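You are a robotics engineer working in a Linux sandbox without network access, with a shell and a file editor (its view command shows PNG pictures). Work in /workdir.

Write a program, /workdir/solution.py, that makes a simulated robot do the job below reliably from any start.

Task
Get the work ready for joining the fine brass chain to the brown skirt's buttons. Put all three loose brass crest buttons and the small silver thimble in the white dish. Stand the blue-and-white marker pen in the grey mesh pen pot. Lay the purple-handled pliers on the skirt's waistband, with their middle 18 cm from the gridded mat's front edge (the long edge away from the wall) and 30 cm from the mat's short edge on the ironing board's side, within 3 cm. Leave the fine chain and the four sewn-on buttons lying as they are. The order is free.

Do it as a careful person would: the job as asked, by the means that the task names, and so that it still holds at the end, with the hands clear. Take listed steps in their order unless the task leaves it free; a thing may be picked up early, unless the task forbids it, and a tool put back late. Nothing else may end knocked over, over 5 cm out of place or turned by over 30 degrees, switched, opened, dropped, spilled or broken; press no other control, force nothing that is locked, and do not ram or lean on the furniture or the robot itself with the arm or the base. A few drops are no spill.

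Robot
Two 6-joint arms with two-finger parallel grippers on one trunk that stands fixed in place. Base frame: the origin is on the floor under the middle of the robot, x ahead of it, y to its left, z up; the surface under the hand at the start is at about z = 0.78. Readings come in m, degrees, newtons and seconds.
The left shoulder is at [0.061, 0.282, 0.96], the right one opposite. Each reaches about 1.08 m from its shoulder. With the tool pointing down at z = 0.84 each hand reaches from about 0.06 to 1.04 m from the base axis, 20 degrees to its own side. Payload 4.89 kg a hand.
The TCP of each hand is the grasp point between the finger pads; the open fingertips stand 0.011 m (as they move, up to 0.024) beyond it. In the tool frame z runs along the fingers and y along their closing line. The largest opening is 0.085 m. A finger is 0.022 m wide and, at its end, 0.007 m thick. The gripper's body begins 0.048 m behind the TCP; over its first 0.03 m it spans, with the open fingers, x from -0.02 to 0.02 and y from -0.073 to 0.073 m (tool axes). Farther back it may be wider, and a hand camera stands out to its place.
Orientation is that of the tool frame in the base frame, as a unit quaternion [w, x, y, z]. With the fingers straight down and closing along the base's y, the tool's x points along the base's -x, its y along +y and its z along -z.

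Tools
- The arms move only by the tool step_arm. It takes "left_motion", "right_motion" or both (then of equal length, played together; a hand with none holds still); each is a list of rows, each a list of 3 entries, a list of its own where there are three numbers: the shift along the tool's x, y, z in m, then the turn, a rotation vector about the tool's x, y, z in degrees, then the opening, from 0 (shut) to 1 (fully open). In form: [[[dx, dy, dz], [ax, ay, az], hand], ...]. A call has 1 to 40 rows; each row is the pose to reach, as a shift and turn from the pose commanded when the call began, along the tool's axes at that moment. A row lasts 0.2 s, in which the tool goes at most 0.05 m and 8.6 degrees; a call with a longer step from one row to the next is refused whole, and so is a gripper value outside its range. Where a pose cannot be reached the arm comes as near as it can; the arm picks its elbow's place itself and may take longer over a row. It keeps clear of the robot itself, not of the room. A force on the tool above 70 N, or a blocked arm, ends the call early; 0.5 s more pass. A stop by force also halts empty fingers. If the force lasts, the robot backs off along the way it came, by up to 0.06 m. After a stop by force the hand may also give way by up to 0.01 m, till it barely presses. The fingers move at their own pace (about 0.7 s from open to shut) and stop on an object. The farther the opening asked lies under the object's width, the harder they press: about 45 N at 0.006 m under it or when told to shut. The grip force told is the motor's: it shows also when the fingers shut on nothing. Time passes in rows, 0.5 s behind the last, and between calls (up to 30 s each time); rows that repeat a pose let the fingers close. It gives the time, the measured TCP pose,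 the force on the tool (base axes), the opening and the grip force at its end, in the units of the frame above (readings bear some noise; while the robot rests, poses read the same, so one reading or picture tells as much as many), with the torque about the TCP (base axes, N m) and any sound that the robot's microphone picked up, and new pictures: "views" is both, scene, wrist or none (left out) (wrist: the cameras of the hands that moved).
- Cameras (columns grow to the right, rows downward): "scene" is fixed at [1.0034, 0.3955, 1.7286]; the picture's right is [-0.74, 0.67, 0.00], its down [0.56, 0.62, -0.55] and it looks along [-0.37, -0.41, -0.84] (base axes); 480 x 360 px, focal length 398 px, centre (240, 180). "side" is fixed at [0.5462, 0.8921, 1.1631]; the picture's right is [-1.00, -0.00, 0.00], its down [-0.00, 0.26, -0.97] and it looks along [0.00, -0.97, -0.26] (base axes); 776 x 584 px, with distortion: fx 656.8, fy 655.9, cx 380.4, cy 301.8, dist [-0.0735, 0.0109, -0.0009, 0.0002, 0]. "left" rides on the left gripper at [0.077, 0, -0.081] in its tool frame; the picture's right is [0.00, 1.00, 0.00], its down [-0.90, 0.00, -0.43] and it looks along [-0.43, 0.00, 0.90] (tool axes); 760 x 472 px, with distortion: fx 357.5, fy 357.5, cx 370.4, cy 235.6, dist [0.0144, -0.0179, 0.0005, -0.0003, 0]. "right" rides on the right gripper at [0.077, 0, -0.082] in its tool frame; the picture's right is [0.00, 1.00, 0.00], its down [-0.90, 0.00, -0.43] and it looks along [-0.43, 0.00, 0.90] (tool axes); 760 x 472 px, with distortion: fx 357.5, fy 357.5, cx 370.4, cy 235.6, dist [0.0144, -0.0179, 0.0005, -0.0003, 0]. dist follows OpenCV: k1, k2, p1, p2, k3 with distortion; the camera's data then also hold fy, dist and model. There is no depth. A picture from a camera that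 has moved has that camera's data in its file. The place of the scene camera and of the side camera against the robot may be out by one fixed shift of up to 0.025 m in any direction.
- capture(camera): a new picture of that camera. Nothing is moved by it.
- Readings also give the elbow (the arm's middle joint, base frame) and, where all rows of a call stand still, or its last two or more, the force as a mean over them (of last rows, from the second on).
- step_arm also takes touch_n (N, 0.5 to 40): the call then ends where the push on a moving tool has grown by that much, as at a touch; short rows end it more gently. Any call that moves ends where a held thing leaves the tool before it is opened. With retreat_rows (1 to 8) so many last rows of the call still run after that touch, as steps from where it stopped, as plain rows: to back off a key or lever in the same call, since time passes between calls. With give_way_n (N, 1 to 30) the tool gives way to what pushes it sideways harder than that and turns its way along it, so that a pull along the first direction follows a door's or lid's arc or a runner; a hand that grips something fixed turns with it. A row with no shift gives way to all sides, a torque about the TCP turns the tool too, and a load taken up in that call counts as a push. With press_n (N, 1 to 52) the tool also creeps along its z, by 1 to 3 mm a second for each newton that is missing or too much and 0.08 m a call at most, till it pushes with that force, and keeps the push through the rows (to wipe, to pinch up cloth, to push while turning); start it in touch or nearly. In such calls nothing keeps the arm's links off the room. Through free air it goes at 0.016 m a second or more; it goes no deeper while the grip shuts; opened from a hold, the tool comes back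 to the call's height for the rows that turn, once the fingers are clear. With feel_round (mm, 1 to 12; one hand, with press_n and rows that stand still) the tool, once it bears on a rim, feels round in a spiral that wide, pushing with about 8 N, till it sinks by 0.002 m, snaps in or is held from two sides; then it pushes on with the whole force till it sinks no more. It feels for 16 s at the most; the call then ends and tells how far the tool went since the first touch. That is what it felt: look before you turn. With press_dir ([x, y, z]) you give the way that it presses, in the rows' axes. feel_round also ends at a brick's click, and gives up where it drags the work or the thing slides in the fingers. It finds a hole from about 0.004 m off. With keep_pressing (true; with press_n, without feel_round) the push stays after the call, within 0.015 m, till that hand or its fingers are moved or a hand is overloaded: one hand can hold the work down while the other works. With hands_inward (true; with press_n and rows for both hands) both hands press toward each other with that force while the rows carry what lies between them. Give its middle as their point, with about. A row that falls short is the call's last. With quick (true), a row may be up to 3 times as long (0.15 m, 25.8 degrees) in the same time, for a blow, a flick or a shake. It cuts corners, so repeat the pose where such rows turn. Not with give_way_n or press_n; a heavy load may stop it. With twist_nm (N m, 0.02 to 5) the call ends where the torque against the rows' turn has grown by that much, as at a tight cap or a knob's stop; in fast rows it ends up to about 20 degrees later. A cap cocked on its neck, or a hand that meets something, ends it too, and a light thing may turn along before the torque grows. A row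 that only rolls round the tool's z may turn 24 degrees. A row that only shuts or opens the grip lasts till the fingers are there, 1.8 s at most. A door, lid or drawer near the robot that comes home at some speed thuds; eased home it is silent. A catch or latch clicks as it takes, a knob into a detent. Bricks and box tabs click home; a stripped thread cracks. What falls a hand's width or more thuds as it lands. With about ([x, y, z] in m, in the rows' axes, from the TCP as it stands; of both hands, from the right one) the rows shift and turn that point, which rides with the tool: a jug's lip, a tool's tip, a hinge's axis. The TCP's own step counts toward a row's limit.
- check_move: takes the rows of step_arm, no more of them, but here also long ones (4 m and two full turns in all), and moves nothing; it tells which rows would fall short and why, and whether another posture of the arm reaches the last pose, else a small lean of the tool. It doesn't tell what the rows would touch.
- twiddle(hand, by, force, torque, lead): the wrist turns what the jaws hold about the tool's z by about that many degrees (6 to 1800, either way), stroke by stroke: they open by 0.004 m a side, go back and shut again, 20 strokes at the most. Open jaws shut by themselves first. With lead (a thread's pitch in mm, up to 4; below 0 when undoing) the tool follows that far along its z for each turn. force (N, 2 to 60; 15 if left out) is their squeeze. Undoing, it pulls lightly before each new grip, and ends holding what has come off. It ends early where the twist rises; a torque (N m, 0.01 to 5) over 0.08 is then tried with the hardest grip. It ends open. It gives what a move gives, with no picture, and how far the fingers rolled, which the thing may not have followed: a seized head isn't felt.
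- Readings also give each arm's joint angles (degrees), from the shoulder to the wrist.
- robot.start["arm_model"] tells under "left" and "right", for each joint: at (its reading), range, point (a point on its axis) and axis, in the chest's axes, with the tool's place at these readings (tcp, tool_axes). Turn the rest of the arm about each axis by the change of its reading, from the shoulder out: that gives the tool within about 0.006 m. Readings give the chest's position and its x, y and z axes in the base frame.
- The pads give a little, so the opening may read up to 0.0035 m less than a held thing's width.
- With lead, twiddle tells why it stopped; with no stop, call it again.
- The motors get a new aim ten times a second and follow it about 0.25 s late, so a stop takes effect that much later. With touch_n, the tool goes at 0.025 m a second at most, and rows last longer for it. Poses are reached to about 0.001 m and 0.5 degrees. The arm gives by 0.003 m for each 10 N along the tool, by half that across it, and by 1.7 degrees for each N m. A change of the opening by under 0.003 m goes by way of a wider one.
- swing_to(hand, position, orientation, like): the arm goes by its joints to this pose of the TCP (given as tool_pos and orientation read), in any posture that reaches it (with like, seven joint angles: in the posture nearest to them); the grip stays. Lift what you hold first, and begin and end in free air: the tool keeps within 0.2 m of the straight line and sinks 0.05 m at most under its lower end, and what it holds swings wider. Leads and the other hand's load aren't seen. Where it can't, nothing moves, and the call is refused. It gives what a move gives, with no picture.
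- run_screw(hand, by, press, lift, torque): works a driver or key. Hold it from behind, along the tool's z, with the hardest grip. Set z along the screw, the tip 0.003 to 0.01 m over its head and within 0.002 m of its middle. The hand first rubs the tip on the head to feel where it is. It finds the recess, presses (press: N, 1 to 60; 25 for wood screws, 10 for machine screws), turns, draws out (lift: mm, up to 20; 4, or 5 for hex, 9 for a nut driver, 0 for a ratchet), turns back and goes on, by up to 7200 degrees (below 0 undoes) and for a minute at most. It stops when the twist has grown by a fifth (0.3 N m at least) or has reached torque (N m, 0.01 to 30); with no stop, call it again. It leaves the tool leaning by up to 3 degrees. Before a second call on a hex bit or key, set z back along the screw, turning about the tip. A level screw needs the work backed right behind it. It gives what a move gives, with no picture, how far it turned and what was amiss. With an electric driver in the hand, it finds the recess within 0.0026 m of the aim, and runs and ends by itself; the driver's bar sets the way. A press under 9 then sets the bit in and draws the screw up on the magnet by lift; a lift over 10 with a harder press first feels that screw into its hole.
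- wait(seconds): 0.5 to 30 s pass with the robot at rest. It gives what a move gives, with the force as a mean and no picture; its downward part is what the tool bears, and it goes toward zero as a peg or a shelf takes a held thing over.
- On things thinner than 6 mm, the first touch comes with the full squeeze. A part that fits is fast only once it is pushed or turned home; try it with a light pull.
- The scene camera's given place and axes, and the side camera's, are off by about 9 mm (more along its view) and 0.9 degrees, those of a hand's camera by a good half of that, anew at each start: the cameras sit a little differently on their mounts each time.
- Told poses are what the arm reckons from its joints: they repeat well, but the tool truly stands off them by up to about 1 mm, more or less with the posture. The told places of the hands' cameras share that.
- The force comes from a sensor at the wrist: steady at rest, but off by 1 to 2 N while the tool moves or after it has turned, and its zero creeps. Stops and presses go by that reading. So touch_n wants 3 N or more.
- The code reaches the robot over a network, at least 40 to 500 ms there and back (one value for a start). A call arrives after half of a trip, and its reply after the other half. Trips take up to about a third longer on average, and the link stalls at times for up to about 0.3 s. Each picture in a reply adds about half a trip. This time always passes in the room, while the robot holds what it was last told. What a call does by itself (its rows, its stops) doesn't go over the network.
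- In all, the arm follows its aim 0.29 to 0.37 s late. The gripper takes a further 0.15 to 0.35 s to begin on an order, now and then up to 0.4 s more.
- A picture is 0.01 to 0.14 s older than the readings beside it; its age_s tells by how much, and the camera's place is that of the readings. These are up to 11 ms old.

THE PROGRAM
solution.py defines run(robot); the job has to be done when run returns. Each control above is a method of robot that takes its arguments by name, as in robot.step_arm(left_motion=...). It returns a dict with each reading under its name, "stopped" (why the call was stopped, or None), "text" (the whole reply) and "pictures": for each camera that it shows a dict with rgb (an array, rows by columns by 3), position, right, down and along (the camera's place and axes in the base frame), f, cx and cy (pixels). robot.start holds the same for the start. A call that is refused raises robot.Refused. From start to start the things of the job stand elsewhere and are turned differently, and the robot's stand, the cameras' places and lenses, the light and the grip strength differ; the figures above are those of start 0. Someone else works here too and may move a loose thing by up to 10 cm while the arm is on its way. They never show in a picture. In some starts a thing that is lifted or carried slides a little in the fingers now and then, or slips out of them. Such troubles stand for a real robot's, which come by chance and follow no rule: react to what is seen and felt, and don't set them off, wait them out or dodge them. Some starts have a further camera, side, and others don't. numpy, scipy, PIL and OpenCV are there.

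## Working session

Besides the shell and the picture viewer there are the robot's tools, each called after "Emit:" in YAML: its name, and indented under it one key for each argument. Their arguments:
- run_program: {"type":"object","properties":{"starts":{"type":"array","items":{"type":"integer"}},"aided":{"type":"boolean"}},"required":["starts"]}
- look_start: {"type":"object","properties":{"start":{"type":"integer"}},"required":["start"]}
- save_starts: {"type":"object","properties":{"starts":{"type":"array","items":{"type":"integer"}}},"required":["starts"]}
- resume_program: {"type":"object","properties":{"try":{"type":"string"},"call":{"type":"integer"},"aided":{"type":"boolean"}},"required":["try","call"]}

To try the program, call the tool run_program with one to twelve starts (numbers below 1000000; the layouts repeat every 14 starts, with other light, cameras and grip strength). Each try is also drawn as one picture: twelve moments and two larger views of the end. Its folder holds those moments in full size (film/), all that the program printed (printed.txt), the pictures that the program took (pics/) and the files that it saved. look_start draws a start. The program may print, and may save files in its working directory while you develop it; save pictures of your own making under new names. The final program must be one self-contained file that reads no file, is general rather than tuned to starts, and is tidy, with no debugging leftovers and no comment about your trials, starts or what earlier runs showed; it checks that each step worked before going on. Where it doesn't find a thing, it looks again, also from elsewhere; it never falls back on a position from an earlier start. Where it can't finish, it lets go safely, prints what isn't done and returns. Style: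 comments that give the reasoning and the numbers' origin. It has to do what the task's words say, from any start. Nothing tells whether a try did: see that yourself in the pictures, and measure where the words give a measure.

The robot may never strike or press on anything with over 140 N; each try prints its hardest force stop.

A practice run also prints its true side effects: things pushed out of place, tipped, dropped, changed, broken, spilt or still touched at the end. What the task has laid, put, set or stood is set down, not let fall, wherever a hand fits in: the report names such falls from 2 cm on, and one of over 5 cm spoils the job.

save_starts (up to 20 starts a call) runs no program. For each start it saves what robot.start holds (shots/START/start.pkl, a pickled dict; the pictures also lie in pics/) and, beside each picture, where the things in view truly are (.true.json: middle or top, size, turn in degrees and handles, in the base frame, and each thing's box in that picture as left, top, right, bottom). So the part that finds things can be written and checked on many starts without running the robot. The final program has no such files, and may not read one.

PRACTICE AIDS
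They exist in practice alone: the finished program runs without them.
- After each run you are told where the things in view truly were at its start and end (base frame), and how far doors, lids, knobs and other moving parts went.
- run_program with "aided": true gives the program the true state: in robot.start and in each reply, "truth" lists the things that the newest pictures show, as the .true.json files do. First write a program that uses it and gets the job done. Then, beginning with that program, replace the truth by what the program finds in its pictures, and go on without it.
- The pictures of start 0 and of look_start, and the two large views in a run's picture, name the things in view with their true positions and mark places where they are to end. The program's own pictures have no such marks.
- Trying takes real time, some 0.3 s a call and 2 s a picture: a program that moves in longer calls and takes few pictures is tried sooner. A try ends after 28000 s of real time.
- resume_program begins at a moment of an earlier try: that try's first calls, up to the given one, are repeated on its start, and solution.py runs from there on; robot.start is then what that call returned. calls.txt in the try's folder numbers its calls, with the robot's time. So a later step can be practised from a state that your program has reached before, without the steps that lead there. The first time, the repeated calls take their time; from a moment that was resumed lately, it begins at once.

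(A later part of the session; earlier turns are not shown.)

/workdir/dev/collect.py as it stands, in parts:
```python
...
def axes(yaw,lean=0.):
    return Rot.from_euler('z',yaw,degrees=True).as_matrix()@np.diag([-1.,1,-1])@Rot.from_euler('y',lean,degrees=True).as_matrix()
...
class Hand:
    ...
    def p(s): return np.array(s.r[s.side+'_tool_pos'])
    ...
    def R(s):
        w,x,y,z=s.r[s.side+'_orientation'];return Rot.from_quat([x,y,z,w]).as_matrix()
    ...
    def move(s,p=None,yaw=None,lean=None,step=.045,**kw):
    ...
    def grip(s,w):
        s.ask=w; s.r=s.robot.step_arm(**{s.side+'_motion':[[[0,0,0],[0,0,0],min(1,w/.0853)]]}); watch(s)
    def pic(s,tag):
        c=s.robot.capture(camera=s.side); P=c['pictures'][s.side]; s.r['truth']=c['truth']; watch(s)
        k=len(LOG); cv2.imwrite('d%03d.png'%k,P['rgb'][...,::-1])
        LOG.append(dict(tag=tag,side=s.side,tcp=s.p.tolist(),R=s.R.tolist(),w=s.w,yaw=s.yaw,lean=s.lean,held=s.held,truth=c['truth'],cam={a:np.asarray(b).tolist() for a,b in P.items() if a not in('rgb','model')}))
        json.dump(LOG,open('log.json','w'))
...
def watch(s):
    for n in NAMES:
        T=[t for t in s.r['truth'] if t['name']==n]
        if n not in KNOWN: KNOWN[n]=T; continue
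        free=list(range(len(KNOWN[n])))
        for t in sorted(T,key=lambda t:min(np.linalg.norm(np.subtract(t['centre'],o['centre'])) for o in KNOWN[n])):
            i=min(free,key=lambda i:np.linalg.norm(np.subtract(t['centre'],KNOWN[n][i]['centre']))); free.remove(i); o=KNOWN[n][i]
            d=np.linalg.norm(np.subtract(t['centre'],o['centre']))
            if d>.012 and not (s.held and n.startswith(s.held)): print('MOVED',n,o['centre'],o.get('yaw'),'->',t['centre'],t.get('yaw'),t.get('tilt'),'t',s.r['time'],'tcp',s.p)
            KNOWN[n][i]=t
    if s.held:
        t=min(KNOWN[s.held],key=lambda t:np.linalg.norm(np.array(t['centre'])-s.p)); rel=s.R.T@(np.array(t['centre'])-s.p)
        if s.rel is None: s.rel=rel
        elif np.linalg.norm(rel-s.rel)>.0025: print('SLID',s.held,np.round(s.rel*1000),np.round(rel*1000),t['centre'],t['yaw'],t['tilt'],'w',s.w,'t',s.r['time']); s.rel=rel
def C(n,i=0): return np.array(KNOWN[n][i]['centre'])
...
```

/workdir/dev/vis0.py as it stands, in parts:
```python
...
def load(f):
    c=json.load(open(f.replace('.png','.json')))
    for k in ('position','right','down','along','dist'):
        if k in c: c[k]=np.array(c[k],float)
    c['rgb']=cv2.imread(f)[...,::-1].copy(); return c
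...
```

Emit:
run_program:
  starts: [1,6]
  aided: true

```text
start 1: the program ran to its end; ended at 1048 s after 634 calls; force stops 0; side effects: none; picture: runs/009_start1/film.png
truly, at the start (base frame, m): spare crest button middle [0.78, 0.3, 0.785], turned -70.0 degrees; white dish middle [0.503, 0.199, 0.79], turned -10.0 degrees; spare crest button middle [0.765, 0.26, 0.785], turned 40.0 degrees; spare crest button middle [0.835, 0.31, 0.785], turned -150.0 degrees; thimble middle [0.652, 0.219, 0.791], turned -45.0 degrees; fabric marker middle [0.52, -0.059, 0.789], turned 54.0 degrees; pen pot middle [0.62, -0.459, 0.829], turned -53.0 degrees; chain-nose pliers middle [0.662, 0.099, 0.784], turned 0.0 degrees; gathered skirt middle [0.992, -0.105, 0.786], its own corners [[0.848, 0.048, 0.789], [0.864, -0.262, 0.788], [1.247, -0.377, 0.783], [1.24, 0.155, 0.783]], 100% lying open; fine brass chain middle [0.918, -0.038, 0.788]; chain-nose pliers grip middle [0.66, 0.12, 0.783], turned to 17.0 degrees (shut 17.0, open 0.0)
truly, at the end (base frame, m): spare crest button middle [0.775, 0.296, 0.785], turned -73.0 degrees; white dish middle [0.503, 0.199, 0.79], turned -10.0 degrees; spare crest button middle [0.759, 0.253, 0.785], turned 36.0 degrees; spare crest button middle [0.718, 0.315, 0.783], turned -150.0 degrees; thimble middle [0.514, 0.188, 0.795], turned -80.0 degrees; fabric marker middle [0.639, -0.461, 0.851], turned -5.0 degrees; pen pot middle [0.62, -0.459, 0.829], turned -53.0 degrees; chain-nose pliers middle [0.897, -0.25, 0.788], turned -80.0 degrees; gathered skirt middle [0.992, -0.105, 0.786], its own corners [[0.848, 0.048, 0.789], [0.864, -0.262, 0.786], [1.247, -0.377, 0.783], [1.24, 0.155, 0.783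]], 100% lying open; fine brass chain middle [0.918, -0.038, 0.788]
truly, parts that move: chain-nose pliers grip turns from 17 (shut) to 0 (open) degrees: 17 at the start, -0 to 17.3 on the way, 17.3 at the end; ring side turns from 0 (shut) to -30 (open) degrees: 0 at the start, 0 to 0 on the way, 0 at the end; ring side turns from 0 (shut) to -30 (open) degrees: -0 at the start, -0 to -0 on the way, -0 at the end; ring side turns from 0 (shut) to -30 (open) degrees: 0 at the start, 0 to 0 on the way, 0 at the end; ring side turns from 0 (shut) to -30 (open) degrees: -0 at the start, -0 to -0 on the way, -0 at the end; ring side turns from 0 (shut) to -30 (open) degrees: 0 at the start, 0 to 0 on the way, 0 at the end; ring side turns from 0 (shut) to -30 (open) degrees: -0 at the start, -0 to -0 on the way, -0 at the end
grasp spare crest button 0.0159 0.1 False
grasp spare crest button 0.0157 0.0 False
grasp spare crest button 0.0157 0.1 False
grasp spare crest button 0.0157 0.0 False
lost
grasp spare crest button 0.0159 2.2 False
grasp spare crest button 0.0165 0.1 False
grasp spare crest button 0.0157 0.1 False
grasp spare crest button 0.0159 0.0 False
lost
grasp spare crest button 0.0159 0.0 False
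grasp spare crest button 0.0168 2.0 False
grasp spare crest button 0.0157 3.0 False
grasp spare crest button 0.0159 0.0 False
lost
grasp spare crest button 0.0165 0.8 False
grasp spare crest button 0.0159 0.3 False
grasp spare crest button 0.0159 0.1 False
grasp spare crest button 0.0157 0.1 False
lost
grasp spare crest button 0.0157 0.0 False
grasp spare crest button 0.0157 0.0 False
grasp spare crest button 0.0157 0.7 False
grasp spare crest button 0.0157 0.8 False
lost
grasp spare crest button 0.0159 0.1 False
grasp spare crest button 0.0159 0.0 False
grasp spare crest button 0.0157 0.0 False
grasp spare crest button 0.0157 0.1 False
lost
grasp spare crest button 0.0157 0.0 False
grasp spare crest button 0.0157 0.1 False
grasp spare crest button 0.0165 0.0 False
grasp spare crest button 0.0151 0.0 False
lost
grasp spare crest button 0.0157 0.0 False
grasp spare crest button 0.0165 2.6 False
grasp spare crest button 0.0159 0.1 False
grasp spare crest button 0.0159 0.0 False
lost
grasp spare crest button 0.0209 18.3 True
put spare crest button  [ 0. -1.  3.] 0.783 180
grasp spare crest button 0.0157 0.2 False
grasp spare crest button 0.0165 0.4 False
grasp spare crest button 0.0165 0.2 False
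grasp spare crest button 0.0165 0.0 False
lost
grasp spare crest button 0.0165 0.1 False
grasp spare crest button 0.0165 0.0 False
grasp spare crest button 0.0165 0.2 False
grasp spare crest button 0.0165 0.1 False
lost
grasp spare crest button 0.0157 0.0 False
grasp spare crest button 0.0157 0.1 False
grasp spare crest button 0.0159 0.0 False
grasp spare crest button 0.0159 0.0 False
lost
grasp thimble 0.0159 15.3 True
put thimble  [-0.  0.  5.] 0.795 0
pliers 0.0252 29.8
pliers at [-0.008  0.007  0.788] -80.0 False
marker 0.0203
floor 0.7860771074372644
marker at [ 0.019 -0.002  0.022] 74

start 6: the program ran to its end; ended at 812 s after 507 calls; force stops 0; side effects: none; picture: runs/009_start6/film.png
truly, at the start (base frame, m): spare crest button middle [0.78, 0.3, 0.785], turned -70.0 degrees; white dish middle [0.51, 0.174, 0.79], turned 8.0 degrees; spare crest button middle [0.765, 0.26, 0.785], turned 40.0 degrees; spare crest button middle [0.835, 0.31, 0.785], turned -150.0 degrees; thimble middle [0.686, 0.216, 0.791], turned 40.0 degrees; fabric marker middle [0.608, 0.03, 0.789], turned 146.0 degrees; pen pot middle [0.634, -0.156, 0.829], turned -80.0 degrees; chain-nose pliers middle [0.603, -0.045, 0.784], turned 0.0 degrees; gathered skirt middle [0.992, -0.105, 0.786], its own corners [[0.848, 0.048, 0.789], [0.864, -0.262, 0.788], [1.247, -0.377, 0.783], [1.24, 0.155, 0.783]], 100% lying open; fine brass chain middle [0.918, -0.038, 0.788]; chain-nose pliers grip middle [0.601, -0.024, 0.783], turned to 17.0 degrees (shut 17.0, open 0.0)
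truly, at the end (base frame, m): spare crest button middle [0.783, 0.303, 0.785], turned -67.0 degrees; white dish middle [0.51, 0.174, 0.79], turned 8.0 degrees; spare crest button middle [0.764, 0.258, 0.785], turned 37.0 degrees; spare crest button middle [0.5, 0.185, 0.787], turned -101.0 degrees; thimble middle [0.522, 0.163, 0.795], turned 44.0 degrees; fabric marker middle [0.652, -0.15, 0.851], turned 23.0 degrees; pen pot middle [0.634, -0.156, 0.829], turned -80.0 degrees; chain-nose pliers middle [0.897, -0.251, 0.788], turned -79.0 degrees; gathered skirt middle [0.992, -0.105, 0.786], its own corners [[0.848, 0.048, 0.789], [0.864, -0.262, 0.786], [1.247, -0.377, 0.783], [1.24, 0.155, 0.783]], 100% lying open; fine brass chain middle [0.918, -0.038, 0.788]
truly, parts that move: chain-nose pliers grip turns from 17 (shut) to 0 (open) degrees: 17 at the start, -0 to 17 on the way, 16.5 at the end; ring side turns from 0 (shut) to -30 (open) degrees: -0 at the start, -0 to -0 on the way, -0 at the end; ring side turns from 0 (shut) to -30 (open) degrees: 0 at the start, 0 to 0 on the way, 0 at the end; ring side turns from 0 (shut) to -30 (open) degrees: 0 at the start, 0 to 0 on the way, 0 at the end; ring side turns from 0 (shut) to -30 (open) degrees: -0 at the start, -0 to -0 on the way, 0 at the end; ring side turns from 0 (shut) to -30 (open) degrees: 0 at the start, 0 to 0 on the way, 0 at the end; ring side turns from 0 (shut) to -30 (open) degrees: -0 at the start, -0 to -0 on the way, -0 at the end
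grasp spare crest button 0.0164 0.1 False
grasp spare crest button 0.0164 0.3 False
grasp spare crest button 0.0164 0.1 False
grasp spare crest button 0.0164 0.0 False
lost
grasp spare crest button 0.0164 0.2 False
grasp spare crest button 0.0157 0.1 False
grasp spare crest button 0.0161 0.4 False
grasp spare crest button 0.0161 0.1 False
lost
grasp spare crest button 0.0161 0.0 False
grasp spare crest button 0.0161 0.1 False
grasp spare crest button 0.0161 0.1 False
grasp spare crest button 0.015 0.1 False
lost
grasp spare crest button 0.0168 0.8 False
grasp spare crest button 0.0164 0.0 False
grasp spare crest button 0.0164 1.4 False
grasp spare crest button 0.0164 0.7 False
lost
grasp spare crest button 0.0164 0.1 False
grasp spare crest button 0.0157 0.4 False
grasp spare crest button 0.0157 0.0 False
grasp spare crest button 0.0168 2.7 False
lost
grasp spare crest button 0.0164 2.4 False
grasp spare crest button 0.0157 0.1 False
grasp spare crest button 0.0161 0.1 False
grasp spare crest button 0.0133 1.4 False
lost
grasp spare crest button 0.0161 0.4 False
grasp spare crest button 0.0161 0.0 False
grasp spare crest button 0.0157 0.0 False
grasp spare crest button 0.0157 0.6 False
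lost
grasp spare crest button 0.0157 0.1 False
grasp spare crest button 0.0161 0.1 False
grasp spare crest button 0.0066 0.9 False
grasp spare crest button 0.0157 0.0 False
lost
grasp spare crest button 0.0206 15.3 True
put spare crest button  [-0.  0.  3.] 0.783 180
grasp spare crest button 0.0206 17.2 True
put spare crest button  [ 1. -0. -3.] 0.787 180
grasp thimble 0.0164 14.6 True
put thimble  [1. 0. 5.] 0.795 0
pliers 0.0252 29.6
pliers at [-0.008  0.006  0.788] -79.0 False
marker 0.0199
floor 0.7842905045864478
marker at [0.018 0.006 0.022] 74
```

```bash
cd /workdir; ls -la --time-style=full-iso runs/009_start1 | sed -n '4,8p'; ls -la --time-style=full-iso runs/009_start6 | sed -n '4,6p'; sed '/^def run/,$d' dev/collect.py > solution.py; cat >> solution.py <<'E'
def run(robot):
    import time; t0=time.time()
    L=Hand(robot,'left'); watch(L); B='spare crest button'
    for i in (0,1):
      for yaw,step,up in ((-50,.003,.0012),(-50,.002,.0012),(-50,.002,.0005),(0,.003,.0012),(0,.002,.0012),(0,.002,.0005)):
        b=C(B,i); L.ask=.036; L.move([*b[:2],.815],yaw); L.move([*b[:2],.795],step=step,touch_n=4); z=L.p[2]; out=['%d yaw %d step %.3f up %.4f touch %.4f F%.1f roll %.2f pitch %.2f'%(i,yaw,step,up,z,L.r['left_contact_force'][2],np.degrees(L.R[2,1]),np.degrees(L.R[2,0]))]
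        L.move(L.p+[0,0,up]); out.append('z%.1f |'%((L.p[2]-z)*1000))
        for a in (.0255,.022,.016):
            L.grip(a); t=KNOWN[B][i]; d=L.R.T@(C(B,i)-L.p)*1000
            out.append('w%.1f z%.1f F%.1f d%.0f,%.0f t%d |'%(L.w*1000,(L.p[2]-z)*1000,L.r['left_contact_force'][2],d[0],d[1],t['tilt']))
        print(*out,'' if L.w>.0195 else 'FAIL'); L.grip(.036); L.move(L.p+[0,0,.01])
    print(time.time()-t0)
E
```

```text
-rw-r--r--  1 agent agent   13082 1970-01-01 00:00:00.000000000 +0000 calls.txt
-rw-r--r--  1 agent agent  546235 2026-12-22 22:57:51.544546270 +0000 d000.png
-rw-r--r--  1 agent agent  557565 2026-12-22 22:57:56.376546474 +0000 d001.png
-rw-r--r--  1 agent agent  656187 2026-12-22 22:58:02.376546727 +0000 d002.png
-rw-r--r--  1 agent agent  642542 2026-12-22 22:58:10.212547058 +0000 d003.png
-rw-r--r--  1 agent agent   10403 1970-01-01 00:00:00.000000000 +0000 calls.txt
-rw-r--r--  1 agent agent  490719 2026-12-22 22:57:51.304546260 +0000 d000.png
-rw-r--r--  1 agent agent  543721 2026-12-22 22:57:56.188546466 +0000 d001.png
```

Emit:
run_program:
  starts: [1]
  aided: true

```text
start 1: the program ran to its end; ended at 170 s after 96 calls; force stops 0; side effects: none; picture: runs/010_start1/film.png
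truly, at the start (base frame, m): spare crest button middle [0.78, 0.3, 0.785], turned -70.0 degrees; white dish middle [0.503, 0.199, 0.79], turned -10.0 degrees; spare crest button middle [0.765, 0.26, 0.785], turned 40.0 degrees; spare crest button middle [0.835, 0.31, 0.785], turned -150.0 degrees; thimble middle [0.652, 0.219, 0.791], turned -45.0 degrees; fabric marker middle [0.52, -0.059, 0.789], turned 54.0 degrees; pen pot middle [0.62, -0.459, 0.829], turned -53.0 degrees; chain-nose pliers middle [0.662, 0.099, 0.784], turned 0.0 degrees; gathered skirt middle [0.992, -0.105, 0.786], its own corners [[0.848, 0.048, 0.789], [0.864, -0.262, 0.788], [1.247, -0.377, 0.783], [1.24, 0.155, 0.783]], 100% lying open; fine brass chain middle [0.918, -0.038, 0.788]; chain-nose pliers grip middle [0.66, 0.12, 0.783], turned to 17.0 degrees (shut 17.0, open 0.0)
truly, at the end (base frame, m): spare crest button middle [0.78, 0.3, 0.785], turned -71.0 degrees; white dish middle [0.503, 0.199, 0.79], turned -10.0 degrees; spare crest button middle [0.762, 0.256, 0.785], turned 38.0 degrees; spare crest button middle [0.835, 0.31, 0.785], turned -150.0 degrees; thimble middle [0.652, 0.219, 0.791], turned -45.0 degrees; fabric marker middle [0.52, -0.059, 0.789], turned 54.0 degrees; pen pot middle [0.62, -0.459, 0.829], turned -53.0 degrees; chain-nose pliers middle [0.662, 0.099, 0.784], turned 0.0 degrees; gathered skirt middle [0.992, -0.105, 0.786], its own corners [[0.848, 0.048, 0.789], [0.864, -0.262, 0.788], [1.247, -0.377, 0.783], [1.24, 0.155, 0.783]], 100% lying open; fine brass chain middle [0.918, -0.038, 0.788]; chain-nose pliers grip middle [0.66, 0.12, 0.783], turned to 17.0 degrees (shut 17.0, open 0.0); marking chalk middle [0.973, 0.283, 0.786], turned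 -70.0 degrees; thread spool middle [0.92, 0.455, 0.801], turned -90.0 degrees; thread spool middle [0.98, 0.46, 0.801], turned -90.0 degrees; sewn crest button middle [0.87, -0.061, 0.786], turned -89.0 degrees; sewn crest button middle [0.905, -0.06, 0.786], turned -58.0 degrees
truly, parts that move: chain-nose pliers grip turns from 17 (shut) to 0 (open) degrees: 17 at the start, 17 to 17 on the way, 17 at the end
0 yaw -50 step 0.003 up 0.0012 touch 0.8057 F1.0 roll 0.21 pitch 0.10 z0.9 | w25.2 z0.9 F0.3 d-0,0 t180 | w22.0 z1.0 F1.0 d-0,0 t180 | w15.9 z3.1 F4.2 d0,-0 t180 | FAIL
0 yaw -50 step 0.002 up 0.0012 touch 0.8056 F1.1 roll -0.05 pitch 0.10 z0.9 | w25.2 z0.9 F0.1 d-0,-0 t180 | w22.0 z1.0 F0.4 d-0,-0 t180 | w15.7 z3.0 F6.1 d-0,-1 t180 | FAIL
0 yaw -50 step 0.002 up 0.0005 touch 0.8057 F1.0 roll 0.10 pitch 0.05 z0.1 | w25.5 z1.0 F2.5 d0,-0 t180 | w21.2 z1.2 F3.4 d-0,-0 t180 | w14.8 z3.1 F6.6 d0,-0 t180 | FAIL
0 yaw 0 step 0.003 up 0.0012 touch 0.8054 F0.7 roll 0.00 pitch 0.00 z1.0 | w25.2 z1.1 F0.1 d-0,-0 t180 | w22.0 z1.2 F0.1 d-0,-0 t180 | w16.5 z2.8 F3.4 d0,2 t165 | FAIL
0 yaw 0 step 0.002 up 0.0012 touch 0.8059 F0.9 roll -0.57 pitch 0.11 z1.0 | w25.5 z1.1 F-0.1 d-0,-0 t180 | w21.5 z1.0 F0.1 d-0,-0 t180 | w16.5 z2.9 F3.5 d0,-0 t180 | FAIL
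0 yaw 0 step 0.002 up 0.0005 touch 0.8057 F1.4 roll 0.00 pitch -0.11 z0.0 | w25.2 z0.8 F3.0 d-1,0 t180 | w22.3 z1.0 F3.5 d-1,-0 t180 | w14.5 z2.9 F6.4 d-0,0 t180 | FAIL
1 yaw -50 step 0.003 up 0.0012 touch 0.8056 F0.2 roll -0.16 pitch -0.20 z0.9 | w25.5 z0.9 F-0.4 d-0,1 t180 | w22.3 z1.0 F-0.3 d-0,1 t180 | w16.5 z2.4 F3.4 d-0,-3 t167 | FAIL
1 yaw -50 step 0.002 up 0.0012 touch 0.8057 F0.8 roll 0.10 pitch 0.05 z1.1 | w25.5 z1.1 F-0.3 d0,-0 t180 | w22.0 z1.2 F0.1 d0,-0 t180 | w15.9 z3.0 F3.4 d0,-0 t180 | FAIL
1 yaw -50 step 0.002 up 0.0005 touch 0.8057 F0.9 roll 0.20 pitch -0.16 z0.2 | w25.2 z0.7 F2.0 d-0,-0 t180 | w22.0 z1.1 F0.7 d-0,1 t180 | w17.1 z2.7 F1.4 d-0,-3 t169 | FAIL
1 yaw 0 step 0.003 up 0.0012 touch 0.8057 F1.1 roll -0.11 pitch -0.00 z1.1 | w26.1 z1.1 F0.2 d0,0 t180 | w22.0 z1.1 F0.4 d0,0 t180 | w21.2 z1.2 F0.3 d0,0 t180 | 
1 yaw 0 step 0.002 up 0.0012 touch 0.8057 F1.1 roll 0.23 pitch 0.34 z1.1 | w25.5 z1.0 F0.1 d0,-0 t180 | w21.5 z1.0 F0.2 d0,-0 t180 | w21.2 z1.2 F0.4 d0,-0 t180 | 
1 yaw 0 step 0.002 up 0.0005 touch 0.8057 F1.4 roll 0.23 pitch 0.34 z0.1 | w25.5 z0.9 F1.7 d0,0 t180 | w22.3 z1.1 F3.3 d-0,0 t180 | w21.2 z1.2 F2.9 d-0,-0 t180 | 
262.605925321579
```

```bash
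cd /workdir; python3 - <<'E' > dev/ids.txt
import pickle
print('IDS=',{tuple(pickle.load(open(f'shots/{s}/start.pkl','rb'))['left_tool_pos'][:2]):s for s in range(20)})
E
sed '/^def run/,$d' dev/collect.py | sed 's/if d>.012 and/if 0 and/' > solution.py; cat dev/ids.txt >> solution.py; cat >> solution.py <<'E'
def run(robot):
    S=IDS[tuple(robot.start['left_tool_pos'][:2])]
    L=Hand(robot,'left'); watch(L); B='spare crest button'; i=int(np.argmax([t['centre'][0] for t in KNOWN[B]]))
    lean={4:20,10:10,11:35}.get(S,0); out=[]
    b=C(B,i); L.move([*b[:2],.85],-75,lean); L.pic('x')
    for yaw in np.arange(-75,91,11):
        R=axes(yaw,lean); tip=R@[.011*(lean>0)*-1,0,.024]
        if lean and (R@[.011,0,.024])[2]<tip[2]: tip=R@[.011,0,.024]
        b=C(B,i); p=np.array([*b[:2],.782])-tip+(R[:,0]*.008 if S==7 else 0)
        L.ask=.034; L.move(p+[0,0,.007],yaw,lean); L.move(p-[0,0,.008],step=.003,touch_n=4); z=L.p[2]
        up={2:-.003,5:.0042,8:.002,3:0,9:.0012}.get(S,.0012); rel=(KNOWN[B][i]['yaw']-yaw)%360
        if up: L.move(L.p+[0,0,up])
        if S==5: seq=(.008,.001)
        elif S==1: seq=(.0255,.022,0)
        elif S==9: seq=(.0255,.022,.012)
        elif S in(3,6): seq=(.0255,.022)if S==3 else(.0255,)
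        else: seq=(.0255,.022,.016)
        for a in seq: L.grip(a)
        if S==3: L.ask=.016; L.r=robot.step_arm(left_motion=[[[0,0,0],[0,0,0],.022/.0853]]*6+[[[0,0,0],[0,0,0],.016/.0853]]*4,press_n=15)
        if S==6: L.ask=.016; L.r=robot.step_arm(left_motion=[[[0,0,0],[0,0,0],w/.0853] for w in np.linspace(.0225,.016,14)])
        w1=L.w; z1=L.p[2]; L.move([*L.p[:2],z+.014],step=.01); dz=C(B,i)[2]-.785
        out.append('%d:%.1f/%.1f%s'%(rel,w1*1000,L.w*1000,'+' if dz>.006 and L.w>L.ask+.001 else '-'))
        if dz>.006: L.move([*L.p[:2],z1+.001],step=.01)
        L.grip(.034)
    print(S,' '.join(out))
E
```

```text
(no output)
```

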